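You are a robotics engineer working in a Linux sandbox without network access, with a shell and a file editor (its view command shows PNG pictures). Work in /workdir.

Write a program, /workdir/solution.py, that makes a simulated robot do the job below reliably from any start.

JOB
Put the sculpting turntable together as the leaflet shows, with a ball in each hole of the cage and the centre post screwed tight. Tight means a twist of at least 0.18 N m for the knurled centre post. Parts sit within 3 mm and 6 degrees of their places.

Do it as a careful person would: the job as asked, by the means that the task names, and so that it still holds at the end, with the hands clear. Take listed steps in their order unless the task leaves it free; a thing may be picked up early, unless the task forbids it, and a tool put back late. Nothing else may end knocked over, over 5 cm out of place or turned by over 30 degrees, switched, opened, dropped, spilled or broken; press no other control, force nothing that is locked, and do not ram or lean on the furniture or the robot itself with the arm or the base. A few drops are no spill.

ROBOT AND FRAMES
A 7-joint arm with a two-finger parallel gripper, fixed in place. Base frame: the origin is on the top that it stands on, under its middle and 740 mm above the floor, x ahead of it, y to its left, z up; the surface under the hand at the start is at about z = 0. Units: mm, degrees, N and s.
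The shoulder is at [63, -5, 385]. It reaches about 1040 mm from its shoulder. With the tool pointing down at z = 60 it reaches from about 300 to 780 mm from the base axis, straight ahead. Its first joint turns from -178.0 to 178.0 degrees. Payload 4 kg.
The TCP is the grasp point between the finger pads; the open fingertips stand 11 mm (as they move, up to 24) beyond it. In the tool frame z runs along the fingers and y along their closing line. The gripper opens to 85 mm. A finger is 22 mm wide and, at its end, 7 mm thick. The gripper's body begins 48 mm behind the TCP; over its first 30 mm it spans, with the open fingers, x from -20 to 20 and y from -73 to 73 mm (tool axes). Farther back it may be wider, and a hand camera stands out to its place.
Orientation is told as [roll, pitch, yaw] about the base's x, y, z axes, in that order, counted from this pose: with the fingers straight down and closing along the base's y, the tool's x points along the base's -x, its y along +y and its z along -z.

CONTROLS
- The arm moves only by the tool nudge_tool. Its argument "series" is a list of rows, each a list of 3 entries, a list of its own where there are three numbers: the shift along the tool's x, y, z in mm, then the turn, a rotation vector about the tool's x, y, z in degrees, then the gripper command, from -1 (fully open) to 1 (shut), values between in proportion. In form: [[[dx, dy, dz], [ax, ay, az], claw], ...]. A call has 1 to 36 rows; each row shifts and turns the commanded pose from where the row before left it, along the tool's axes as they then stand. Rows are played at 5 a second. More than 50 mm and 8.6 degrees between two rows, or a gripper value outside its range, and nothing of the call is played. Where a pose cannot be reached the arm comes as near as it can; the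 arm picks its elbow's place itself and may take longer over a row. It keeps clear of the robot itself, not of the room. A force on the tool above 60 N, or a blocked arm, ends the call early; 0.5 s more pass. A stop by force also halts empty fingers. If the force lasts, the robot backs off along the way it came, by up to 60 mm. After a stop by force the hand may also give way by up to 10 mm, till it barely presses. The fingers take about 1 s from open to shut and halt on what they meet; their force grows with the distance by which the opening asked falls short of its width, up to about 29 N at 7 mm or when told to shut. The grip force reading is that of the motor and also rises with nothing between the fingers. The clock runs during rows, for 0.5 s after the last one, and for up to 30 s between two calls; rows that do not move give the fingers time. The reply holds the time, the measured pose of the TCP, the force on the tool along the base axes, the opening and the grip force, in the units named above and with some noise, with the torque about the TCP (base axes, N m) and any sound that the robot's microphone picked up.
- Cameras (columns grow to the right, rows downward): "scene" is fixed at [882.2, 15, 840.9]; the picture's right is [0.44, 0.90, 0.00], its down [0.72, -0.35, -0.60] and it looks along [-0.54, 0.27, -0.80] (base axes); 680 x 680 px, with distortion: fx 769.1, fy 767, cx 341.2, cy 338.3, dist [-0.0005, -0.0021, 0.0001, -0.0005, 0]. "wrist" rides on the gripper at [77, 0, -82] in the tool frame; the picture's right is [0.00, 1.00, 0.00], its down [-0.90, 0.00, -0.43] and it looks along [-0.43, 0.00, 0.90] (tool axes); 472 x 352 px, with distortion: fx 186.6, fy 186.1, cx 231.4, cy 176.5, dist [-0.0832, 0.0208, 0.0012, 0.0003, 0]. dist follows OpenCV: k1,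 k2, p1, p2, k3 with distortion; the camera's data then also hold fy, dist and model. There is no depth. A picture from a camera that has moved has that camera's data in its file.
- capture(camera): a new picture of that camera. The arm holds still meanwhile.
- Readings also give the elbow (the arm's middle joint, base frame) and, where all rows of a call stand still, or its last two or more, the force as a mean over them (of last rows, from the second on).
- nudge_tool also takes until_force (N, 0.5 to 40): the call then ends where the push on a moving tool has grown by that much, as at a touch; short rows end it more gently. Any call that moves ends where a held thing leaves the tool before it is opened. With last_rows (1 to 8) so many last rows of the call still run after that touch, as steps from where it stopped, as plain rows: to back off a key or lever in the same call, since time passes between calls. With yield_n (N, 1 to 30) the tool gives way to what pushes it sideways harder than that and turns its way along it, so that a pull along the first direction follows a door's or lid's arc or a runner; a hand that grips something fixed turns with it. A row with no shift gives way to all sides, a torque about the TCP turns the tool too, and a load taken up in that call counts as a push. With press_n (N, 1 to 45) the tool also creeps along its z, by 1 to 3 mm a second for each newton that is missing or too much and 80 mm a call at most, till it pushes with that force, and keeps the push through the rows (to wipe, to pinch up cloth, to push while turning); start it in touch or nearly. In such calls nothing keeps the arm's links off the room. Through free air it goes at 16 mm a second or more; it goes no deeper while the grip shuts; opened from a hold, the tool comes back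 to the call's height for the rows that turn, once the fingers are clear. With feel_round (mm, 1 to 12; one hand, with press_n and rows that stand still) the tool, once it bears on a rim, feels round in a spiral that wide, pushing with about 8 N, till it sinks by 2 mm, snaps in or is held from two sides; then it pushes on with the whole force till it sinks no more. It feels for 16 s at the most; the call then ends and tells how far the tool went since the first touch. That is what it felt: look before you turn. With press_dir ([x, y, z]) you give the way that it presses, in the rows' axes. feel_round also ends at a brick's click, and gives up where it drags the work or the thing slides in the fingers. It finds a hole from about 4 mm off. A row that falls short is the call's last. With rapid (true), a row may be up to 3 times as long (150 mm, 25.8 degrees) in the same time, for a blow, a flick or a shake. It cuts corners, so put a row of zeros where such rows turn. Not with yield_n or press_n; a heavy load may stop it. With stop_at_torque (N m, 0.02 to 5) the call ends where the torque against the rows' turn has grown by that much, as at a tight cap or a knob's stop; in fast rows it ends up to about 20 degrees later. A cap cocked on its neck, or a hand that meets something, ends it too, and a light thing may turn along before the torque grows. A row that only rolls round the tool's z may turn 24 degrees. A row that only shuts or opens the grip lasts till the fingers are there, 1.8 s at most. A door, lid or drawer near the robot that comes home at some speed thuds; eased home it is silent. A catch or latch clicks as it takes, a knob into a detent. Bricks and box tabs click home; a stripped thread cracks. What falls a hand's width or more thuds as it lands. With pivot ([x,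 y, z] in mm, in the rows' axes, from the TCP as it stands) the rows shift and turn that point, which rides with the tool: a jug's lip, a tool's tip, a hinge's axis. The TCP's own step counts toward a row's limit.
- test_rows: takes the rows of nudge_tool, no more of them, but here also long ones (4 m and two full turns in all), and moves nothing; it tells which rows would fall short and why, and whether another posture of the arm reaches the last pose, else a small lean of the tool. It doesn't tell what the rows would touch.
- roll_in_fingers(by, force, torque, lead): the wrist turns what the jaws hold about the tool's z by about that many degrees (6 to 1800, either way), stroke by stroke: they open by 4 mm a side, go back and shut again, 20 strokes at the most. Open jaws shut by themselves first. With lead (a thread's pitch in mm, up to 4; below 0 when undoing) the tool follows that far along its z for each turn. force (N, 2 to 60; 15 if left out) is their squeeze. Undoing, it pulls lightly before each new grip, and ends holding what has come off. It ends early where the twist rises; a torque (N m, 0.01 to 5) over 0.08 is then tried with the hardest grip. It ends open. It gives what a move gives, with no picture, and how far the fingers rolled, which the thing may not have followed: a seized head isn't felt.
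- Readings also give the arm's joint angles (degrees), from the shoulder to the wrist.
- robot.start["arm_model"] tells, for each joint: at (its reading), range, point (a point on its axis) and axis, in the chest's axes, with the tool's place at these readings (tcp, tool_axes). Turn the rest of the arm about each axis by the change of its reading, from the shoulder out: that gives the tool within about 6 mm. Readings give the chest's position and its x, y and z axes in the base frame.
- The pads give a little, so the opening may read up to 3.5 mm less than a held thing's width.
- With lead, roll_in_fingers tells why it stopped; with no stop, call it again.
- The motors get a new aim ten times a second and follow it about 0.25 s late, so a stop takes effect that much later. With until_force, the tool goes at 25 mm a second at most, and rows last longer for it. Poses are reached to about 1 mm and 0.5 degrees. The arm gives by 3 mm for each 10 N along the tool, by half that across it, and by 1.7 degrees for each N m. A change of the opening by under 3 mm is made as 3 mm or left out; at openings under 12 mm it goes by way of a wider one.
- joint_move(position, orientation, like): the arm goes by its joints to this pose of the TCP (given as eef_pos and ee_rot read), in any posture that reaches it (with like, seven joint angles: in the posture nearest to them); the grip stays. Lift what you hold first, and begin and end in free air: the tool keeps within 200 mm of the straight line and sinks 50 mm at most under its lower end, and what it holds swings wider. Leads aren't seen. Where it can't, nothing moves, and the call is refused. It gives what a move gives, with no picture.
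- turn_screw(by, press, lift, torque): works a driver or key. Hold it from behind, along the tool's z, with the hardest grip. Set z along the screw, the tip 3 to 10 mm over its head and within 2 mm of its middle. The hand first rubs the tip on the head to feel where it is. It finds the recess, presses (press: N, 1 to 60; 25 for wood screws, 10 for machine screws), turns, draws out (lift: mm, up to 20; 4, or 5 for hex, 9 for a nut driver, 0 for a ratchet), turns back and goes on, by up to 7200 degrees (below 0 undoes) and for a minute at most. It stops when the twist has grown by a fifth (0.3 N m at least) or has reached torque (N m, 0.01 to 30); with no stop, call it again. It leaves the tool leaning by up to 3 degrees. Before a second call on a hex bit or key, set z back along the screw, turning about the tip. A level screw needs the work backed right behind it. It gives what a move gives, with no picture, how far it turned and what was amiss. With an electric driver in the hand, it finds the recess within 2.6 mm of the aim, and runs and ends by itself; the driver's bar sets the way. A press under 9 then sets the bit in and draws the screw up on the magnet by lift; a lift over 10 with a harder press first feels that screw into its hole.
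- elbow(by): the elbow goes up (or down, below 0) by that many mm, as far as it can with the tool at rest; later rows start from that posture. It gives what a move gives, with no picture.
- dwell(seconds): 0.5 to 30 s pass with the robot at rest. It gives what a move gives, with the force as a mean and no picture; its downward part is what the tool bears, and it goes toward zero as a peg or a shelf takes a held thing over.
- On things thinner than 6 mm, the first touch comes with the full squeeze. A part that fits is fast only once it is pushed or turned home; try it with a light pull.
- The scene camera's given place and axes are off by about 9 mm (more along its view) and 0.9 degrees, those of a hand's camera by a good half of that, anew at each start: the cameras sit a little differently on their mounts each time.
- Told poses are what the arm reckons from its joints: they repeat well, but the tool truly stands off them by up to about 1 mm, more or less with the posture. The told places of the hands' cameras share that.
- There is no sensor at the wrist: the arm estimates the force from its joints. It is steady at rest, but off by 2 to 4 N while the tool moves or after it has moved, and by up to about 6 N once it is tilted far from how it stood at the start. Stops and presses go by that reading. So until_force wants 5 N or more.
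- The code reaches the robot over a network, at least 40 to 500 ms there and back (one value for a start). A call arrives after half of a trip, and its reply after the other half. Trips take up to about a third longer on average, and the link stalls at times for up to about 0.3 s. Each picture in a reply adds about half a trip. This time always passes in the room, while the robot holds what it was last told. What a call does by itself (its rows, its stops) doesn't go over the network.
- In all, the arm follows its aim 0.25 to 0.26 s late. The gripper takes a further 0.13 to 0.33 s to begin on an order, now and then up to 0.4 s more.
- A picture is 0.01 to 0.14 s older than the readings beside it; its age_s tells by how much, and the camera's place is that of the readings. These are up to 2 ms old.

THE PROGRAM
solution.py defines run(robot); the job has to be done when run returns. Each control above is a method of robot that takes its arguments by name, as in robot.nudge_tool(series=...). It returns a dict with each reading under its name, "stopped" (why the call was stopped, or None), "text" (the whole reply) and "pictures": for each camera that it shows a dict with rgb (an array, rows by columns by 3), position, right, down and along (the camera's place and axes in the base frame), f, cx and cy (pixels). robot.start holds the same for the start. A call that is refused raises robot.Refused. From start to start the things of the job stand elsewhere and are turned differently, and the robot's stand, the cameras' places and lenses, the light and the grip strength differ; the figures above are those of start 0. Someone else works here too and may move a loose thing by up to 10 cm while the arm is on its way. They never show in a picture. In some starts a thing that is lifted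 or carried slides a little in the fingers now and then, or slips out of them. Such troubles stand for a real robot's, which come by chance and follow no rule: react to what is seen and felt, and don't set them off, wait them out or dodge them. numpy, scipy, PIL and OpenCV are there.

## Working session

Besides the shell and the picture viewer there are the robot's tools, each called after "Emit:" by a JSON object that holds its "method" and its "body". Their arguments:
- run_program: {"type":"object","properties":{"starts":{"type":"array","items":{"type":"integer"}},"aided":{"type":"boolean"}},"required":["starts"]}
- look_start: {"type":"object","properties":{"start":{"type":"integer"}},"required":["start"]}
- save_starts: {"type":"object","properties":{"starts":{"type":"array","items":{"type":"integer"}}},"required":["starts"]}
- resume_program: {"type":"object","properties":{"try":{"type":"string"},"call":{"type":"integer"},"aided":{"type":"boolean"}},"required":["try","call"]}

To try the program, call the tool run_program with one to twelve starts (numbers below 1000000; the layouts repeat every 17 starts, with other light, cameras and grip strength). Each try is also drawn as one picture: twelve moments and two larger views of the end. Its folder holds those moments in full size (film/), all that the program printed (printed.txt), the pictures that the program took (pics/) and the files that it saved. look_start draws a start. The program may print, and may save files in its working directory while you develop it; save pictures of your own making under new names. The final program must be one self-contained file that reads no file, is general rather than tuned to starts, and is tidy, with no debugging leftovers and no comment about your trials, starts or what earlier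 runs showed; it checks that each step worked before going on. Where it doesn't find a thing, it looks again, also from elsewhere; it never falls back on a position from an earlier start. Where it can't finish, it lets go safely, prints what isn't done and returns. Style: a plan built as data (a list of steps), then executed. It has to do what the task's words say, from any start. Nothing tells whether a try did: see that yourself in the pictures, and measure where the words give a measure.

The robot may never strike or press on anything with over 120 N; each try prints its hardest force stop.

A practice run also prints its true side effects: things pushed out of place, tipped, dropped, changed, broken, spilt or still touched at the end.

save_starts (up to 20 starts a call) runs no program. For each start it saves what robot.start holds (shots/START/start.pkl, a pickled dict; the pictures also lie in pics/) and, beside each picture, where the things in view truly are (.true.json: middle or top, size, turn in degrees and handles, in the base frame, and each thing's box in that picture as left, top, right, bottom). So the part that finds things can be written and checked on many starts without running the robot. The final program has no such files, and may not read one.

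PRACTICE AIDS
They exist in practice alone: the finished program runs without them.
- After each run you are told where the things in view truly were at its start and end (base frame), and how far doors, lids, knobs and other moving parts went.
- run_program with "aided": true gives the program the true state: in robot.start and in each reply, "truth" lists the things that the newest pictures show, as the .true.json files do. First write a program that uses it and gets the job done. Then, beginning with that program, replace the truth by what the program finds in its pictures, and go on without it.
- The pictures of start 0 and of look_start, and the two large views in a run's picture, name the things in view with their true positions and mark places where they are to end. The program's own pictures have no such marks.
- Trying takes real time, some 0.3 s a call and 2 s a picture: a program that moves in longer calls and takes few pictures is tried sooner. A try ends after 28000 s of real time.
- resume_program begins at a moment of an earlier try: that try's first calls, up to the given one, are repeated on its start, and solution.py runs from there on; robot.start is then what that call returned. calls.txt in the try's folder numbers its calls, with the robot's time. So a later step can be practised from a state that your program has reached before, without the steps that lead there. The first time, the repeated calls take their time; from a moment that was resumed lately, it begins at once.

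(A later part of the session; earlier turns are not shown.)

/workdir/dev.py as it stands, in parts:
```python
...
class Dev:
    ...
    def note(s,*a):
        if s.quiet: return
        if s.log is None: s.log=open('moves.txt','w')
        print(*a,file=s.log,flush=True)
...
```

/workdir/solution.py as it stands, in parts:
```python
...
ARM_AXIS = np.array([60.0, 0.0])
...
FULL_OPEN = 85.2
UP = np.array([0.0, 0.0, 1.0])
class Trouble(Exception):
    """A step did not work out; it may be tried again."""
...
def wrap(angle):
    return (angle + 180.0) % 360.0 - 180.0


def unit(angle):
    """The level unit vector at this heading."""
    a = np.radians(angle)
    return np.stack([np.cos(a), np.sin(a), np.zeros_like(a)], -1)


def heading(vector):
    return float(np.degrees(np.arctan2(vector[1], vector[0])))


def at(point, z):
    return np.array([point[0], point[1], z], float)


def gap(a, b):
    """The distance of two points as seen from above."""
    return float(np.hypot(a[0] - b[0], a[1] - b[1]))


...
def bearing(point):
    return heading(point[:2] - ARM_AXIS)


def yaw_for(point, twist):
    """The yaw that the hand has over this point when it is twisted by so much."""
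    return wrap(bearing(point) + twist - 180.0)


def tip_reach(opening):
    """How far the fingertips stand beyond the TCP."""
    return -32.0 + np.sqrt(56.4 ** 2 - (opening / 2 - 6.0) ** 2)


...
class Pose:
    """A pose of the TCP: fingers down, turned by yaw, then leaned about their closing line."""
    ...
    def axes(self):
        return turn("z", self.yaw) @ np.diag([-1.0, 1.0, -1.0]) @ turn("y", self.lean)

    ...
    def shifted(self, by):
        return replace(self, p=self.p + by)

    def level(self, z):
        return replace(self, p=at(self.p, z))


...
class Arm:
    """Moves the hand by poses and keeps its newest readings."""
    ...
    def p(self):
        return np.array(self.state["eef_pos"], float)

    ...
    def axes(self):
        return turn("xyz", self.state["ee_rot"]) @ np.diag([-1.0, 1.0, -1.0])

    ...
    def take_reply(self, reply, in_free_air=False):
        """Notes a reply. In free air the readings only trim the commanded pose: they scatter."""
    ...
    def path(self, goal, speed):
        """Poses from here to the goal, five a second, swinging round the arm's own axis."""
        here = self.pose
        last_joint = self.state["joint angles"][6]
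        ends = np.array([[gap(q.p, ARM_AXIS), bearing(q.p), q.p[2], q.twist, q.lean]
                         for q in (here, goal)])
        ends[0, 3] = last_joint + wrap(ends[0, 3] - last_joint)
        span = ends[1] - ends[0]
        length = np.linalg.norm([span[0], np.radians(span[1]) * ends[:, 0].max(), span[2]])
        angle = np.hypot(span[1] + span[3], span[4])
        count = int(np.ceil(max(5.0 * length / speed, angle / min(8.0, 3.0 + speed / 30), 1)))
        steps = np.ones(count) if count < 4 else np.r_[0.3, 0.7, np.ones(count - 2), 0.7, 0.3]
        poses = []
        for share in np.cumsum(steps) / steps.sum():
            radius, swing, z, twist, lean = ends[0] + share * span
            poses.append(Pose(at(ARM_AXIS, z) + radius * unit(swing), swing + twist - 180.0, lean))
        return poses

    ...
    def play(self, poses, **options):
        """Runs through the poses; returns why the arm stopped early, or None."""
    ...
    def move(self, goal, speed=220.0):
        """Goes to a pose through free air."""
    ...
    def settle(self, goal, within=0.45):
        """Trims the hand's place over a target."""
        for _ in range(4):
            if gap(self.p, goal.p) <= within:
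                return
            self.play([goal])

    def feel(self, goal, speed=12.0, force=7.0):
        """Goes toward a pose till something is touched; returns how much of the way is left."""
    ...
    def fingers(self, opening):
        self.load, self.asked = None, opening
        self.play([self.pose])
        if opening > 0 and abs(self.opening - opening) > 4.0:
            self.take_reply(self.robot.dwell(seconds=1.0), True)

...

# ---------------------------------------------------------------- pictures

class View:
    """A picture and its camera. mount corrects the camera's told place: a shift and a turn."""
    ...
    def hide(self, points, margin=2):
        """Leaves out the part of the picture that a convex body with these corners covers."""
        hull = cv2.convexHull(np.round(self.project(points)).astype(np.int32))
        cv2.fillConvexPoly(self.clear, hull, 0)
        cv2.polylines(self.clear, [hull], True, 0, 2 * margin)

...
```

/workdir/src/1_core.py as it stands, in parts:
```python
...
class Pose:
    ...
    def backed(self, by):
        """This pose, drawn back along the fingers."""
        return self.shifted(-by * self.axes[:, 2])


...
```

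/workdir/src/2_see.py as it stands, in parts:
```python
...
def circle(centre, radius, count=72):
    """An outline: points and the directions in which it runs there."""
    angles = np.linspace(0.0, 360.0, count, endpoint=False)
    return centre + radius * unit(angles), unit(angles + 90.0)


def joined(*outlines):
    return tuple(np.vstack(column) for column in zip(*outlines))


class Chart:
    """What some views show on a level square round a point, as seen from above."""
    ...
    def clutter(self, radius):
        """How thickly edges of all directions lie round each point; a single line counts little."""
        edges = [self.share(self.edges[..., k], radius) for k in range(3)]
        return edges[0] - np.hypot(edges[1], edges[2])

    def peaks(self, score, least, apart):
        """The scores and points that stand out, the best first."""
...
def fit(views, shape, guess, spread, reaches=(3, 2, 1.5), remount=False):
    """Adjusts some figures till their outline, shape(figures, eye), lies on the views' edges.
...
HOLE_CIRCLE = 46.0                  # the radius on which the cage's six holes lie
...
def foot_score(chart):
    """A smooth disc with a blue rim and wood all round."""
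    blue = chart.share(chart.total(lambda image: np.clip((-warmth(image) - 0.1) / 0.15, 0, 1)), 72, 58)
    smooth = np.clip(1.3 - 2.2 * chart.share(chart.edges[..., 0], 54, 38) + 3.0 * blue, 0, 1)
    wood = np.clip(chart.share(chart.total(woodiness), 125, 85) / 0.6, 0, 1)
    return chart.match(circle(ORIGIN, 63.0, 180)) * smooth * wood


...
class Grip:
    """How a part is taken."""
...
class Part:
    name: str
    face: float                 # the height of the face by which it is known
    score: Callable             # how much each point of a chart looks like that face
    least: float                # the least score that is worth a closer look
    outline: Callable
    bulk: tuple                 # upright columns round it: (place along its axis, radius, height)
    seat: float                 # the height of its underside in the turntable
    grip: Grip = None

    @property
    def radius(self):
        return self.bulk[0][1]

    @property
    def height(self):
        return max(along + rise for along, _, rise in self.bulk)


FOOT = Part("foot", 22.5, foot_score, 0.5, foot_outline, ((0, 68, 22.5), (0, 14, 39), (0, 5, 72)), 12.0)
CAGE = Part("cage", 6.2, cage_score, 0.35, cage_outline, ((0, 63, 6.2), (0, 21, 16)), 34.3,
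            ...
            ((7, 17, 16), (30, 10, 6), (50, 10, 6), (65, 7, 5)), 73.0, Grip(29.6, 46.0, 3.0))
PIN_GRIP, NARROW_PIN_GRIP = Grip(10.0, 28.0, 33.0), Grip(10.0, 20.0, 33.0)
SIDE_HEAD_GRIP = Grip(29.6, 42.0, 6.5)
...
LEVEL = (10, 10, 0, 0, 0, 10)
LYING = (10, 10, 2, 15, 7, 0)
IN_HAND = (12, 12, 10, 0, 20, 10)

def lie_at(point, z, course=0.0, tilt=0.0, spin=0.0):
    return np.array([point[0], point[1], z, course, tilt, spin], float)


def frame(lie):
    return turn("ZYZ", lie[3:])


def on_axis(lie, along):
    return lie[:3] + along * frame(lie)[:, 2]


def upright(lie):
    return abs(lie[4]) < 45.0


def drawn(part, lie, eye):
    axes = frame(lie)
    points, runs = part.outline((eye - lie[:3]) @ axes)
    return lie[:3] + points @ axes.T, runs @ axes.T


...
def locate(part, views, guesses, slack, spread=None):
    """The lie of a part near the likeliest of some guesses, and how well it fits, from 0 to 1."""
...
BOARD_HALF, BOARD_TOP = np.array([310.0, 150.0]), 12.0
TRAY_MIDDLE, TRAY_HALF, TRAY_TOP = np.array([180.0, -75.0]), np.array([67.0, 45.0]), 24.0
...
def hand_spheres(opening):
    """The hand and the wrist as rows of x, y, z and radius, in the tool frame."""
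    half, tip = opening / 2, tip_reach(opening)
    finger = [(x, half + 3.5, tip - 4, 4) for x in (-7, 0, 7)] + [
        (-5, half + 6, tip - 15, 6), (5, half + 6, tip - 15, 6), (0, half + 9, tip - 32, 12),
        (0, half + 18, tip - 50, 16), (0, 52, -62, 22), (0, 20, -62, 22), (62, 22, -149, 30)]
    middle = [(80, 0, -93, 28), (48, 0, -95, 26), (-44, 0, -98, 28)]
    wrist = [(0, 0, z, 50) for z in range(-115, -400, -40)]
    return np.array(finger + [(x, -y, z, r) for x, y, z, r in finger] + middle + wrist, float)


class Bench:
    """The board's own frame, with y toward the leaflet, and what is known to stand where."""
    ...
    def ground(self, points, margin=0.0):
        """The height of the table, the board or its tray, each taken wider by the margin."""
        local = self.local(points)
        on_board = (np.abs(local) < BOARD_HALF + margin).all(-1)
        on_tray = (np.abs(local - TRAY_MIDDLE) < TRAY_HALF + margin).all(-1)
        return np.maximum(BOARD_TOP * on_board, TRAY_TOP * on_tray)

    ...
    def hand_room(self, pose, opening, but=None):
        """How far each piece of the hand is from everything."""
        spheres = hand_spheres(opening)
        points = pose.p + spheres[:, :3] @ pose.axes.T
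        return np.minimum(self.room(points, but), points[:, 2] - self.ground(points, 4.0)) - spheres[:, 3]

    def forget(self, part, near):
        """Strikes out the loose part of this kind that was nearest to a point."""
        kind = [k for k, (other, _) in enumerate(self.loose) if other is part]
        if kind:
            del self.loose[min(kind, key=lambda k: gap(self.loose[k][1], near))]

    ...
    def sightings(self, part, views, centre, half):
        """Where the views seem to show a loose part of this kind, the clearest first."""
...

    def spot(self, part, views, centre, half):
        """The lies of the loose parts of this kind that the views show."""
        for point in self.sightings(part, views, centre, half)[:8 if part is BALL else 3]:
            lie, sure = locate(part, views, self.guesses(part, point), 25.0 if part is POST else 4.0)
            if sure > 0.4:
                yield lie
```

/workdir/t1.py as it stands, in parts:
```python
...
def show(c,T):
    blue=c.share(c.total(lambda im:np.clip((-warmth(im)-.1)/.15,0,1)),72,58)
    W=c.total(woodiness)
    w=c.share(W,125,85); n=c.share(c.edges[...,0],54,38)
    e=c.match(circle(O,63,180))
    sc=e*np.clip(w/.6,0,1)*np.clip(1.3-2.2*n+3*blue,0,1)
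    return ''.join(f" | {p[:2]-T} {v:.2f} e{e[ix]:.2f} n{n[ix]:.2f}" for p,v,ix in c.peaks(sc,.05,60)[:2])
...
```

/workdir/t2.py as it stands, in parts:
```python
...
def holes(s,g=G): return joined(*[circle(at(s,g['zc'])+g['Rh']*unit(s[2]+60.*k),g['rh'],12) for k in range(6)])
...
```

```bash
cd /workdir && python3 - <<'E'
s=open('src/2_see.py').read()
s=s.replace('''    least: float                # the least score that is worth a closer look
    outline: Callable
''','''    least: float                # the least score that is worth a closer look
    outline: Callable
    sure: float                 # how well the outline has to fit
''')
a=s.index('FOOT = Part('); b=s.index('PIN_GRIP, NARROW')
s=s[:a]+'''FOOT = Part("foot", 22.5, foot_score, 0.5, foot_outline, 0.5,
            ((0, 68, 22.5), (0, 14, 39), (0, 5, 72)), 12.0)
CAGE = Part("cage", 6.2, cage_score, 0.35, cage_outline, 0.42,
            ((0, 63, 6.2), (0, 21, 16)), 34.3, Grip(42.4, 54.0, 9.0))
BALL = Part("ball", 14.0, ball_score, 0.33, ball_outline, 0.6,
            ((0, 9.5, 19),), 34.5, Grip(18.8, 32.0, 5.0))
PLATE = Part("plate", 20.0, plate_score, 0.45, plate_outline, 0.5,
             ((0, 72, 20),), 43.3, Grip(53.6, 64.0, 10.5, 44.3))
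BUSH = Part("bush", 22.5, bush_score, 0.5, bush_outline, 0.5,
            ((0, 26, 22.5),), 51.4, Grip(51.6, 64.0, 14.5))
POST = Part("post", 10.0, post_score, 0.33, post_outline, 0.4,
            ((7, 17, 16), (30, 10, 6), (50, 10, 6), (65, 7, 5)), 73.0, Grip(29.6, 46.0, 3.0))
'''+s[b:]
a=s.index('    def spot(self')
s=s[:a]+'''    def spot(self, part, views, centre, half):
        """The loose parts of this kind that the views show: how well each fits, and its lie."""
        found = []
        for point in self.sightings(part, views, centre, half)[:8 if part is BALL else 2]:
            lie, sure = locate(part, views, self.guesses(part, point), 25.0 if part is POST else 4.0)
            if sure > part.sure:
                found.append((sure, lie))
        return sorted(found, key=lambda entry: -entry[0])
'''
s=s.replace('''(0, half + 18, tip - 50, 16), (0, 52, -62, 22), (0, 20, -62, 22), (62, 22, -149, 30)]
    middle = [(80, 0, -93, 28), (48, 0, -95, 26), (-44, 0, -98, 28)]
    wrist = [(0, 0, z, 50) for z in range(-115, -400, -40)]''','''(0, half + 18, tip - 50, 18), (0, 52, -62, 26), (0, 20, -62, 26), (62, 22, -149, 36)]
    middle = [(80, 0, -93, 33), (48, 0, -95, 30), (-44, 0, -98, 33)]
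    wrist = [(0, 0, z, 55) for z in range(-120, -400, -40)]''')
open('src/2_see.py','w').write(s)
E
cat > src/3_job.py <<'E'


# ---------------------------------------------------------------- the job

SURVEY_Z, LOOKOUT_Z, CARRY_Z, BALL_CARRY_Z = 300.0, 220.0, 140.0, 95.0
LOOKOUTS = ((-250, 30), (250, 0), (0, -40), (-400, 100), (420, 0), (-200, -230), (200, -250))
TWISTS = np.arange(-140.0, 141.0, 10.0)
STUD_TOP, THREAD_START, THREAD_PITCH = 84.0, 81.0, 1.25
TIGHT = 0.35                        # N m: what the job asks, with room for the reading's noise
PIN_SLANT = 82.0                    # the angle of pin and fingers at which the post can be stood up
MAX_LEAN = 63.0


@dataclass
class Hold:
    """How a part sits in the fingers."""
    part: Part
    grip: Grip
    offset: np.ndarray              # from the TCP to its underside, in the tool frame
    slant: float                    # how far its axis is turned about the fingers' closing line
    spin: float

    @classmethod
    def seen(cls, part, grip, lie, arm):
        x, _, z = frame(lie)[:, 2] @ arm.axes
        return cls(part, grip, (lie[:3] - arm.p) @ arm.axes, float(np.degrees(np.arctan2(x, -z))),
                   lie[3] + lie[5] - arm.pose.yaw - 180.0)

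    def lie(self, pose):
        point = pose.p + pose.axes @ self.offset
        return lie_at(point, point[2], pose.yaw + 180.0, self.slant - pose.lean, self.spin)

    def pose_for(self, point, yaw, tilt=0.0):
        """The pose of the hand that brings the part's underside to a point."""
        pose = Pose(np.array(point[:3]), yaw, self.slant - tilt)
        return pose.shifted(-pose.axes @ self.offset)

    def corners(self, pose):
        """Points that span the part."""
        lie = self.lie(pose)
        levels = ([(0.0, 17.0), (17.0, 17.0), (70.0, 5.0)] if self.part is POST
                  else [(0.0, self.part.radius), (self.part.face, self.part.radius)])
        return lie[:3] + np.vstack([circle(z * UP, r, 24)[0] for z, r in levels]) @ frame(lie).T


class Job:
    def __init__(self, robot):
        self.robot = robot
        self.arm = Arm(robot)
        self.mount = np.zeros(6)
        self.bench = None
        self.hold = None
        self.holes = []                 # the cage's empty holes
        self.turned = 0.0               # how far the post has been screwed on
        self.tight = False

    # ------------------------------------------------------------ getting about

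    def view_of(self, picture):
        view = View(picture, self.mount, (self.arm.p, self.arm.axes, self.arm.opening))
        return view

    def look(self):
        reply = self.robot.capture(camera="wrist")
        DEV.view("look", reply, self.view_of(reply["pictures"]["wrist"]), self.mount)  #dev
        return self.view_of(reply["pictures"]["wrist"])

    def go(self, goal):
        """Goes to a pose, over whatever stands in the way."""
        here = self.arm.pose
        speed = 150.0 if self.hold else 250.0
        if gap(here.p, goal.p) > 15.0 or abs(wrap(here.yaw - goal.yaw)) + abs(here.lean - goal.lean) > 15.0:
            low = [BALL_CARRY_Z] if self.hold and self.hold.part is BALL else []
            for z in low + [CARRY_Z, 190.0, 250.0, 320.0]:
                ends = [pose.level(max(z, pose.p[2])) for pose in (here, goal)]
                if all(self.clear(pose) for pose in way(*ends, 100.0)):
                    break
            for pose in ends:
                self.arm.move(pose, speed)
        self.arm.move(goal, min(speed, 120.0))

    def clear(self, pose):
        if self.hold and self.bench.room(self.hold.corners(pose)).min() < 8.0:
            return False
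        return self.bench.hand_room(pose, self.arm.opening).min() > 5.0

    def easiest(self, poses, opening, twist=0.0, but=None):
        """Of some poses, the one with the most room that is nearest to a twist of the hand."""
        def cost(rank, pose):
            room = self.bench.hand_room(pose.shifted(4.0 * UP), opening, but)
            if room.min() < 0.0 or not (pose.reachable and pose.shifted(30.0 * UP).reachable):
                return np.inf
            tight = np.sum(np.maximum(10.0 - room, 0.0) ** 2) / 50.0
            return tight + abs(pose.twist - twist) / 90.0 + rank / len(poses) / 4.0 + abs(pose.lean) / 5.0

        costs = [cost(rank, pose) for rank, pose in enumerate(poses)]
        if not np.isfinite(costs).any():
            raise Trouble("there is no room for the hand")
        return poses[int(np.argmin(costs))]

    def look_at(self, point, z, back, twist=0.0):
        """Takes a picture from over a point; back moves the camera toward it."""
        reach = np.clip(gap(point, ARM_AXIS), 290.0, 680.0)
        point = at(ARM_AXIS, z) + reach * unit(bearing(point))
        poses = [Pose(point + rise * UP + back * unit(yaw), yaw)
                 for rise in (0.0, 70.0) for yaw in yaw_for(point, TWISTS)]
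        self.go(self.easiest(poses, self.arm.opening, twist))
        return self.look()

    # ------------------------------------------------------------ the first look round

    def find_foot(self, views):
        for view in views:
            chart = Chart([view], at(ARM_AXIS, FOOT.seat + FOOT.face), 860.0, 2.5)
            for _, point in chart.peaks(foot_score(chart), FOOT.least, 100.0):
                return lie_at(point, FOOT.seat)
        return None

    def sweep(self):
        """Pictures from high up, further and further round the robot."""
        start = bearing(self.arm.p)
        for swing in (0, 35, -35, 70, -70, 105, -105):
            point = at(ARM_AXIS, SURVEY_Z + 60.0) + 420.0 * unit(np.clip(start + swing, -110, 110))
            self.arm.move(Pose(point, yaw_for(point, 0.0)))
            yield self.look()

    def survey(self):
        """Finds the foot, the board and the parts, and learns how the hand's camera sits."""
        pictures = self.robot.start["pictures"]
        first = [View(pictures["scene"]), self.view_of(pictures["wrist"])] if self.arm.state is self.robot.start else []
        self.arm.move(self.arm.pose.level(max(self.arm.p[2], SURVEY_Z + 10.0)))
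        foot = self.find_foot(first)
        if foot is None:
            foot = self.find_foot(self.sweep())
        side, views = np.sign(self.arm.state["joint angles"][6]), []
        for z, twists in ((SURVEY_Z, (120, 40, -40, -120)), (CARRY_Z - 10.0, (-120, -40, 40, 120))):
            for twist in twists:
                if foot is None:
                    raise Trouble("the foot is not in sight")
                yaw = yaw_for(foot, side * twist)
                self.arm.move(Pose(at(foot, z) + 30.0 * unit(yaw), yaw))
                views.append(self.look())
                if z == SURVEY_Z:
                    foot = self.find_foot(views[-1:])
        parts = self.calibrate(views, [(FOOT, foot)], (14, 9, 5, 3, 2))
        self.bench = Bench(views[:4], parts[0][1])
        lookouts = [self.look_at(self.bench.point(x, y), LOOKOUT_Z, 20.0) for x, y in LOOKOUTS[:3]]
        for part, count in ((CAGE, 1), (PLATE, 1), (BUSH, 1), (BALL, 6), (POST, 1)):
            found = [entry for view in lookouts
                     for entry in self.bench.spot(part, [view], view.origin, 260.0)]
            kept = []
            for _, lie in sorted(found, key=lambda entry: -entry[0]):
                if all(gap(lie, other) > 25.0 for other in kept):
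                    kept.append(lie)
            self.bench.loose += [(part, lie) for lie in kept[:count]]
        rounds = [entry for entry in self.bench.loose if entry[0] in (CAGE, PLATE, BUSH)]
        self.bench.built = self.calibrate(views + lookouts, self.bench.built + rounds, (4, 2.5, 1.5, 1.5))[:1]

    def calibrate(self, views, parts, reaches):
        """Fits the camera's mount so that all views agree on where some parts are."""
        def shape(figures, eye):
            return joined(*[drawn(part, lie, eye) for (part, _), lie in zip(parts, figures.reshape(-1, 6))])

        guess = np.concatenate([lie for _, lie in parts] + [self.mount])
        spread = np.r_[np.tile((25, 25, 0, 0, 0, 0), len(parts)), 25, 25, 25, 2.5, 2.5, 2.5]
        figures, share = fit(views, shape, guess, spread, reaches, remount=True)
        DEV.note("calibration", figures[-6:].round(2), figures[:2].round(2), share)  #dev
        if share < 0.55:
            raise Trouble("the pictures do not agree")
        self.mount = figures[-6:]
        return [(part, lie) for (part, _), lie in zip(parts, figures.reshape(-1, 6))]

    def surveyed(self):
        return self.bench is not None

    # ------------------------------------------------------------ finding and taking a part

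    def leads(self, part):
        """Where a loose part may be: where it was last seen, then what more lookouts show."""
        yield from [lie for other, lie in self.bench.loose if other is part]
        points = [self.bench.point(x, y) for x, y in LOOKOUTS]
        for point in [self.arm.p] + sorted(points, key=lambda point: gap(point, self.arm.p)):
            try:
                view = self.look_at(point, LOOKOUT_Z, 20.0)
            except Trouble:
                continue
            yield from [lie for _, lie in self.bench.spot(part, [view], view.origin, 300.0)]

    def inspect(self, part, lie):
        """Looks at a loose part from close by; returns its lie, or None if it is not there."""
        twists = (-50.0, 50.0) if part is POST and not upright(lie) else (0.0,)
        point = on_axis(lie, 25.0 if part is POST else 0.0)
        z = max(on_axis(lie, part.height)[2] + 45.0, 100.0)
        views = [self.look_at(point, z, 20.0, twist) for twist in twists]
        return self.nearest(part, views, lie)

    def nearest(self, part, views, lie):
        """The part of this kind that the views show nearest to where it should be."""
        found = self.bench.spot(part, views, lie, 130.0)
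        if part is BALL:
            found.sort(key=lambda entry: gap(entry[1], lie))
        return found[0][1] if found else None

    def grasp_for(self, part, lie):
        """How to take a part that lies so: the grip and the pose of the hand."""
        if not upright(lie):
            return self.grasp_for_lying_post(lie)
        grip, poses = part.grip, []
        for lean in (0.0, -8.0, 8.0):
            for yaw in yaw_for(lie, TWISTS):
                pose = Pose(on_axis(lie, grip.along), yaw, lean)
                poses.append(pose.shifted(-grip.aside * pose.axes[:, 1]).backed(tip_reach(grip.width)))
        return grip, self.easiest(poses, grip.opening, but=part)

    def grasp_for_lying_post(self, lie):
        """By the pin with a leaning hand, ready to be stood up; failing that, from straight above."""
        course, tilt = lie[3:5]
        ways = [(grip, course + 180.0, PIN_SLANT - tilt) for grip in (PIN_GRIP, NARROW_PIN_GRIP)]
        ways += [(grip, yaw, 0.0) for grip in (PIN_GRIP, NARROW_PIN_GRIP, SIDE_HEAD_GRIP)
                 for yaw in (course + 180.0, course)]
        for depths in ((8.0, 7.0, 6.0, 5.0), (4.0, 3.0, 2.0)):
            for grip, yaw, lean in ways:
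                for depth in depths:
                    pose = Pose(on_axis(lie, grip.along), yaw, lean).backed(tip_reach(grip.width) - depth)
                    room = min(self.bench.hand_room(pose.backed(back), opening, POST).min()
                               for back, opening in ((0, grip.width), (0, grip.opening), (45, grip.opening)))
                    if room > 2.0 and pose.reachable:
                        return grip, pose
        raise Trouble("there is no room to take the post")

    def approach(self, part):
        """Brings the open fingers over a part; returns its lie, the grip and the pose to take it in."""
        for lie in self.leads(part):
            self.bench.forget(part, lie)
            if part is POST:
                lie = self.inspect(part, lie)
            for _ in range(5):
                if lie is None:
                    break
                grip, pose = self.grasp_for(part, lie)
                self.arm.fingers(grip.opening)
                self.bench.loose.append((part, lie))
                self.go(pose.backed(part.height - grip.along + 22.0 if upright(lie) else 42.0))
                self.bench.forget(part, lie)
                view = self.look()
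                seen, sure = locate(part, [view], [lie], 5.0, LEVEL if upright(lie) else STILL_LYING)
                if sure > part.sure and gap(seen, lie) < 4.0:
                    shift = on_axis(seen, grip.along) - on_axis(lie, grip.along)
                    return seen, grip, pose.shifted(shift)
                lie = self.inspect(part, lie) if part is POST else self.nearest(part, [view], lie)
        raise Trouble(f"the {part.name} is not to be found")

    def pick(self, part):
        lie, grip, pose = self.approach(part)
        try:
            self.arm.settle(pose.backed(float((pose.p - self.arm.p) @ pose.axes[:, 2])), 0.8)
            if self.arm.feel(pose, 22.0) > 3.0:
                raise Trouble(f"the fingers met something on their way to the {part.name}")
            self.arm.grip(grip.width)
        except Trouble:
            self.arm.fingers(grip.opening)
            self.arm.move(pose.backed(50.0), 60.0)
            self.bench.loose.append((part, lie))
            raise
        self.hold = Hold.seen(part, grip, lie, self.arm)
        self.hold.offset[1] = grip.aside
        DEV.note("hold", part.name, self.hold.offset.round(1), round(self.hold.slant, 1))  #dev
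        self.arm.move(self.arm.pose.shifted(25.0 * UP), 40.0)

    def check_hold(self, view):
        """Sees how the part sits in the fingers now, and leaves it out of the view."""
        hold = self.hold
        pose = replace(self.arm.pose, p=self.arm.p)
        if hold.part is not BALL:
            lie, sure = locate(hold.part, [view], [hold.lie(pose)], 8.0, IN_HAND)
            seen = Hold.seen(hold.part, hold.grip, lie, self.arm)
            DEV.note("in hand", hold.part.name, (seen.offset - hold.offset).round(1), round(seen.slant - hold.slant, 1), round(sure, 2))  #dev
            DEV.lie(hold.part.name, hold.lie(pose), 0, 0)  #dev
            if sure > hold.part.sure and (np.linalg.norm(seen.offset - hold.offset) > 2.0
                                          or abs(seen.slant - hold.slant) > 4.0):
                self.hold = seen
        view.hide(self.hold.corners(pose))

    # ------------------------------------------------------------ putting a part somewhere

    def lower(self, goal, press=3.0, feel_round=False):
        """Brings the held part straight down till it rests, with the hand at about this pose."""
        top = goal.level(self.arm.pose.p[2])
        self.arm.settle(top)
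        left = self.arm.feel(goal.shifted(-press * UP)) - press
        if left > 2.5 and feel_round:
            self.arm.play([self.arm.pose] * 3, press_n=8.0, feel_round=4.0)
            DEV.note(self.arm.state["text"][-400:])  #dev
            left = self.arm.p[2] - goal.p[2]
            if left > 2.5:
                left = self.arm.feel(self.arm.pose.level(goal.p[2] - press)) - press
        if left > 2.5:
            self.arm.move(self.arm.pose.level(top.p[2]), 60.0)
            raise Trouble(f"the {self.hold.part.name} stopped {left:.0f} mm short of its place")

    def release(self, rise=45.0):
        """Opens the fingers and draws them back; a finger inside the plate stays where it is."""
        grip, self.hold = self.hold.grip, None
        if grip.aside:
            self.arm.fingers(grip.width + 7.0, -2.3 * self.arm.axes[:, 1])
        else:
            self.arm.fingers(grip.opening)
        self.arm.move(self.arm.pose.backed(rise), 60.0)

    def free_spots(self, radius):
        """Level places on the board with this much room round them, the nearest first."""
        points = [self.bench.point(x, y) for x in range(-240, 241, 40) for y in range(-100, 61, 40)]
        points = [point for point in points if self.bench.room(at(point, 0.0)) > radius + 30.0
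                  and self.bench.ground(point, radius) == self.bench.ground(point, -0.7 * radius) == BOARD_TOP]
        return sorted(points, key=lambda point: gap(point, self.arm.p))

    def set_down(self):
        """Lays the held part on a free place; the post across the arm, so that it is easy to take."""
        hold = self.hold
        lying = abs(hold.slant) > 45.0
        tilt = np.copysign(101.0, hold.slant) if lying else 0.0
        poses = []
        for point in self.free_spots(55.0 if hold.part is POST else hold.part.radius):
            for yaw in yaw_for(point, np.array([-90.0, 90.0] if lying else [0.0, -60.0, 60.0])):
                shift = 16.5 * UP + np.sign(tilt) * 35.0 * unit(yaw) if lying else ORIGIN
                poses.append(hold.pose_for(point + shift, yaw, tilt))
        goal = self.easiest(poses, hold.grip.opening)
        self.go(goal.shifted(30.0 * UP))
        self.arm.feel(goal.shifted(-4.0 * UP))
        lie = hold.lie(self.arm.pose)
        self.bench.loose.append((hold.part, lie if tilt >= 0 else lie * (1, 1, 1, 1, -1, 1) + (0, 0, 0, 180, 0, 0)))
        self.release()

    # ------------------------------------------------------------ the turntable

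    @property
    def axis(self):
        """The foot's lie, which is that of the turntable's axis."""
        return self.bench.built[0][1]

    def see_top(self, view):
        """Finds the turntable by its topmost part; returns how far it was from where it was thought."""
        built = self.bench.built
        index = max(k for k, (part, _) in enumerate(built) if part not in (BALL, POST))
        part, old = built[index]
        spins = np.arange(-28.0, 29.0, 4.0) if part is CAGE else [0.0]
        lie, sure = locate(part, [view], [old + (0, 0, 0, 0, 0, spin) for spin in spins], 110.0)
        if sure < part.sure:
            raise Trouble(f"the {part.name} is not to be seen in the turntable")
        moved = gap(lie, old)
        if moved > 3.0 or part in (FOOT, BUSH):
            shift = np.r_[lie[:2] - (old if moved > 3.0 else self.axis)[:2], 0, 0, 0, 0]
            built[:] = [(other, place + shift) for other, place in built]
        built[index] = (part, lie)
        return moved

    def aim(self, twist=0.0):
        """With a part in the hand: looks at it and at the turntable till both hold still."""
        for _ in range(4):
            view = self.look_at(self.axis, CARRY_Z, 75.0, twist)
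            self.check_hold(view)
            if self.see_top(view) < 3.0:
                return self.arm.pose.yaw
        raise Trouble("the turntable does not stay in one place")

    def stack(self, part):
        """Puts a part over the spindle."""
        if not self.hold:
            self.pick(part)
        yaw = self.aim()
        self.go(self.hold.pose_for(at(self.axis, STUD_TOP + 12.0), yaw))
        self.lower(self.hold.pose_for(at(self.axis, part.seat), yaw), feel_round=True)
        self.release()

    def sits(self, part):
        """Whether a part is seen in its place on the spindle."""
        view = self.look_at(self.axis, CARRY_Z, 35.0)
        spins = np.arange(0.0, 60.0, 4.0) if part is CAGE else [0.0]
        guesses = [lie_at(self.axis, part.seat, spin=spin) for spin in spins]
        lie, sure = locate(part, [view], guesses, 8.0)
        raised, _ = locate(part, [view], [lie], 1.0, (10, 10, 10, 0, 0, 0))
        if sure < part.sure or gap(lie, self.axis) > (5.0 if part is PLATE else 3.0) or abs(raised[2] - part.seat) > 4.0:
            return False
        self.bench.built.append((part, lie))
        if part is CAGE:
            self.count_balls(view)
        return True

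    def cage_holes(self):
        cage = next(lie for part, lie in self.bench.built if part is CAGE)
        return [at(cage, BALL.seat) + HOLE_CIRCLE * unit(cage[5] + 60.0 * k) for k in range(6)]

    def count_balls(self, view):
        """Tells the cage's full holes from its empty ones: a ball is full of reflections."""
        self.bench.built = [entry for entry in self.bench.built if entry[0] is not BALL]
        self.holes = []
        for hole in self.cage_holes():
            chart = Chart([view], hole + BALL.face * UP, 16.0)
            busy = chart.clutter(5.5)[16, 16]
            DEV.note("hole", hole.round(), round(float(busy), 2), "true", [t["centre"] for t in DEV.truth or [] if t["name"].endswith("ball") and gap(t["centre"], hole) < 9])  #dev
            if busy > 0.25:
                self.bench.built.append((BALL, lie_at(hole, hole[2])))
            else:
                self.holes.append(hole)

    def add_ball(self, _):
        if not self.hold:
            self.pick(BALL)
        hole = min(self.holes, key=lambda point: gap(point, self.arm.p))
        for _ in range(4):
            inward = wrap(180.0 + heading(hole - self.axis[:3]) - bearing(hole))
            goal = self.easiest([self.hold.pose_for(hole + 2.5 * UP, yaw) for yaw in yaw_for(hole, TWISTS)],
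                                BALL.grip.opening, inward)
            self.go(goal.level(BALL_CARRY_Z))
            view = self.look()
            self.check_hold(view)
            index = int(np.argmin([gap(hole, other) for other in self.cage_holes()]))
            self.see_top(view)
            shift, hole = self.cage_holes()[index] - hole, self.cage_holes()[index]
            if np.linalg.norm(shift) < 4.0:
                self.lower(goal.shifted(shift), press=0.0)
                self.release()
                return
        raise Trouble("the cage does not stay in one place")

    def balls_in(self, count):
        view = self.look_at(self.axis, CARRY_Z, 40.0, self.arm.pose.twist)
        self.see_top(view)
        self.count_balls(view)
        return 6 - len(self.holes) >= count

    # ------------------------------------------------------------ the centre post

    def stand_post(self):
        """Takes the post by its pin and stands it on its head; lays it more handily first if need be."""
        for _ in range(3):
            if not self.hold:
                self.pick(POST)
            if abs(self.hold.slant) < 45.0 or (self.hold.grip is not SIDE_HEAD_GRIP
                                               and 45.0 < self.hold.slant < MAX_LEAN + 27.0):
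                break
            self.set_down()
        else:
            raise Trouble("the post could not be taken by its pin")
        if abs(self.hold.slant) < 45.0:
            self.set_down()
            return

        def standing(point, yaw):
            tilt = max(self.hold.slant - MAX_LEAN, 0.0)
            return self.hold.pose_for(point + 16.0 * np.sin(np.radians(tilt)) * UP, yaw, tilt)

        points = [self.bench.point(*TRAY_MIDDLE)] + self.free_spots(30.0)
        ways = [(point, yaw) for point in points for yaw in yaw_for(point, np.array([0.0, -25.0, 25.0]))]
        poses = [standing(*way) for way in ways]
        easiest = self.easiest(poses, self.hold.grip.opening)
        point, yaw = next(way for way, pose in zip(ways, poses) if pose is easiest)
        self.go(easiest.shifted(30.0 * UP))
        self.check_hold(self.look())
        self.arm.move(standing(point, yaw).shifted(15.0 * UP), 40.0)
        self.arm.feel(standing(point, yaw).shifted(-8.0 * UP), 10.0, 6.0)
        self.release(55.0)
        self.bench.loose.append((POST, lie_at(point, point[2])))

    def post_stands(self):
        for index, (part, lie) in enumerate(self.bench.loose):
            if part is POST and upright(lie):
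                self.bench.forget(POST, lie)
                self.bench.loose.append((POST, lie))
                view = self.look_at(lie, CARRY_Z, 20.0)
                seen, sure = locate(POST, [view], [lie], 20.0)
                self.bench.loose[-1] = (POST, seen if sure > POST.sure else lie + (0, 0, 0, 0, 90, 0))
                return sure > POST.sure
        return False

    def start_post(self):
        """Takes the post by its head, sets it on the stud and turns it till the thread holds it."""
        if not self.hold:
            self.pick(POST)
        if abs(self.hold.slant) > 45.0:
            self.stand_post()
            self.pick(POST)
        yaw = self.aim(110.0)
        if abs(self.hold.slant) > 4.0:
            self.set_down()
            raise Trouble("the post sits askew in the fingers")
        self.go(self.hold.pose_for(at(self.axis, STUD_TOP + 10.0), yaw))
        self.lower(self.hold.pose_for(at(self.axis, THREAD_START - 1.0), yaw), feel_round=True)
        centre = self.hold.lie(self.arm.pose)
        self.arm.play([self.hold.pose_for(centre, yaw - angle) for angle in np.arange(20.0, 221.0, 20.0)],
                      press_n=5.0)
        self.turned = 220.0
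        resting = self.arm.pose
        left = self.arm.feel(resting.shifted(7.0 * UP), 6.0, 8.0)
        DEV.note("pull left", left)  #dev
        if left < 3.0:
            raise Trouble("the thread did not take")
        self.arm.move(resting, 10.0)
        self.arm.fingers(POST.grip.opening)
        self.hold = None
        self.bench.built.append((POST, lie_at(self.axis, THREAD_START)))

    def post_started(self):
        return self.turned > 0.0 and not self.hold

    def tighten_post(self):
        """Rolls the post down till the twist has twice risen to what is asked."""
        rose = 0
        for _ in range(8):
            reply = self.robot.roll_in_fingers(by=900, force=20, torque=TIGHT, lead=THREAD_PITCH)
            self.arm.take_reply(reply)
            self.arm.asked = self.arm.opening
            rolled = abs(reply["fingers rolled"])
            self.turned += rolled
            DEV.note("rolled", rolled, self.turned, reply["strokes"], reply["stopped"])  #dev
            stiff = "twist" in (reply["stopped"] or "")
            rose = (rose + 1 if rolled < 45.0 else 1) if stiff else 0
            if rose == 2:
                self.tight = True
                return

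    def post_tight(self):
        self.arm.move(self.arm.pose.level(LOOKOUT_Z - 25.0), 80.0)
        self.arm.fingers(FULL_OPEN)
        pose = self.arm.pose
        self.arm.move(pose.shifted(-40.0 * unit(pose.yaw)), 80.0)
        view = self.look()
        lie, sure = locate(POST, [view], [lie_at(self.axis, POST.seat)], 0.5, (0.7, 0.7, 10, 0, 0, 0))
        return self.tight and sure > POST.sure and abs(lie[2] - POST.seat) < 3.5

    # ------------------------------------------------------------ running the plan

    def carry_out(self, step):
        """Does a step and checks it, several times if need be; returns whether it is done."""
        for _ in range(step.tries):
            for action in (step.do, step.check):
                try:
                    DEV.note("==", step.title, action.__name__)  #dev
                    if action is step.check and self.hold:
                        break
                    if action(self, *step.arguments):
                        return True
                except (Trouble, self.robot.Refused) as trouble:
                    print(f"{step.title}: {trouble}")
                    DEV.note("!!", trouble)  #dev
                    self.recover()
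        return False

    def recover(self):
        """After a part has slipped: the hand is empty, and the part has to be looked for."""
        if self.hold and self.arm.load is None:
            self.hold = None
            self.arm.fingers(FULL_OPEN)

    def let_go(self):
        """Lays down what is held and lifts the open hand clear."""
        for action in (self.set_down, lambda: self.arm.fingers(max(self.arm.opening + 8.0, 45.0)),
                       lambda: self.arm.move(self.arm.pose.level(max(self.arm.p[2], LOOKOUT_Z)), 80.0)):
            try:
                if self.hold or action != self.set_down:
                    action()
            except (Trouble, self.robot.Refused) as trouble:
                print(f"letting go: {trouble}")


@dataclass(frozen=True)
class Step:
    title: str
    do: Callable
    check: Callable
    arguments: tuple = ()
    tries: int = 5


PLAN = [
    Step("look the bench over", Job.survey, Job.surveyed, tries=3),
    Step("cage over the spindle", Job.stack, Job.sits, (CAGE,)),
    *[Step(f"ball {count} into the cage", Job.add_ball, Job.balls_in, (count,)) for count in range(1, 7)],
    Step("plate onto the balls", Job.stack, Job.sits, (PLATE,)),
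    Step("bush into the plate", Job.stack, Job.sits, (BUSH,)),
    Step("centre post stood on its head", Job.stand_post, Job.post_stands),
    Step("centre post onto the stud", Job.start_post, Job.post_started),
    Step("centre post screwed tight", Job.tighten_post, Job.post_tight, tries=1),
]


def run(robot):
    job = Job(robot)
    for number, step in enumerate(PLAN):
        if not job.carry_out(step):
            job.let_go()
            print("Not done:", "; ".join(rest.title for rest in PLAN[number:]))
            return
        print("Done:", step.title)
    job.let_go()
E
sed -i 's/^IN_HAND = /STILL_LYING = (10, 10, 0, 10, 0, 0)\nIN_HAND = /' src/2_see.py
cat > build.py <<'E'
"""dev: build.py [final] -> solution.py"""
import sys,glob
src=''.join(open(f).read() for f in sorted(glob.glob('/workdir/src/*.py')))
if 'final' in sys.argv:
    src=''.join(l for l in src.splitlines(True) if not l.rstrip().endswith('#dev')); assert 'DEV' not in src
else:
    src="import sys; sys.path.insert(0,'/workdir')\nfrom dev import Dev; DEV=Dev()\n"+src
compile(src,'solution.py','exec'); open('/workdir/solution.py','w').write(src); print(len(src.splitlines()),'lines')
E
python3 build.py; python3 -m pyflakes solution.py 2>&1 | head
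```

```text
1368 lines
python3.13: No module named pyflakes
```

Emit:
{"method": "run_program", "body": {"starts": [1], "aided": true}}

```text
start 1: the program ran to its end; ended at 407 s after 259 calls; force stops 0; side effects: none; picture: runs/012_start1/film.png
truly, at the start (base frame, mm): white ball cage middle [245.0, 223.0, 20.0], turned 0.0 degrees; steel ball middle [565.0, 168.0, 31.0], turned 0.0 degrees; steel ball middle [610.0, 168.0, 31.0], turned 0.0 degrees; steel ball middle [655.0, 168.0, 31.0], turned 0.0 degrees; steel ball middle [565.0, 218.0, 31.0], turned 0.0 degrees; steel ball middle [610.0, 218.0, 31.0], turned 0.0 degrees; steel ball middle [655.0, 218.0, 31.0], turned 0.0 degrees; aluminium turntable plate middle [635.0, 333.0, 22.0], turned 0.0 degrees; bronze bush middle [290.0, 353.0, 23.0], turned 0.0 degrees; knurled centre post middle [172.0, 314.0, 23.0], turned -146.0 degrees; blue turntable foot middle [430.0, 268.0, 48.0], turned 0.0 degrees; turntable parts board middle [430.0, 268.0, 12.0], turned 0.0 degrees
truly, at the end (base frame, mm): white ball cage middle [431.0, 267.0, 42.0], turned -14.0 degrees; aluminium turntable plate middle [431.0, 268.0, 53.0], turned 6.0 degrees; bronze bush middle [431.0, 268.0, 62.0], turned -21.0 degrees; knurled centre post middle [591.0, 326.0, 47.0], turned -126.0 degrees; blue turntable foot middle [430.0, 268.0, 48.0], turned 0.0 degrees; turntable parts board middle [430.0, 268.0, 12.0], turned 0.0 degrees; turntable leaflet middle [430.0, 535.0, 133.0], turned 0.0 degrees; yellow t-shirt middle [925.0, 266.0, 35.0], its own corners (two of the hem, then the upper outer ends) [[921.0, 186.0, 2.0], [902.0, 262.0, 1.0], [1023.0, 283.0, 1.0], [852.0, 206.0, 3.0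]], the middle of its top edge [978.0, 358.0, 2.0], 17% lying open
Done: look the bench over
Done: cage over the spindle
Done: ball 1 into the cage
Done: ball 2 into the cage
Done: ball 3 into the cage
Done: ball 4 into the cage
Done: ball 5 into the cage
Done: ball 6 into the cage
Done: plate onto the balls
Done: bush into the plate
Done: centre post stood on its head
centre post onto the stud: the bush is not to be seen in the turntable
centre post onto the stud: the bush is not to be seen in the turntable
centre post onto the stud: the bush is not to be seen in the turntable
centre post onto the stud: the bush is not to be seen in the turntable
centre post onto the stud: the bush is not to be seen in the turntable
Not done: centre post onto the stud; centre post screwed tight
```

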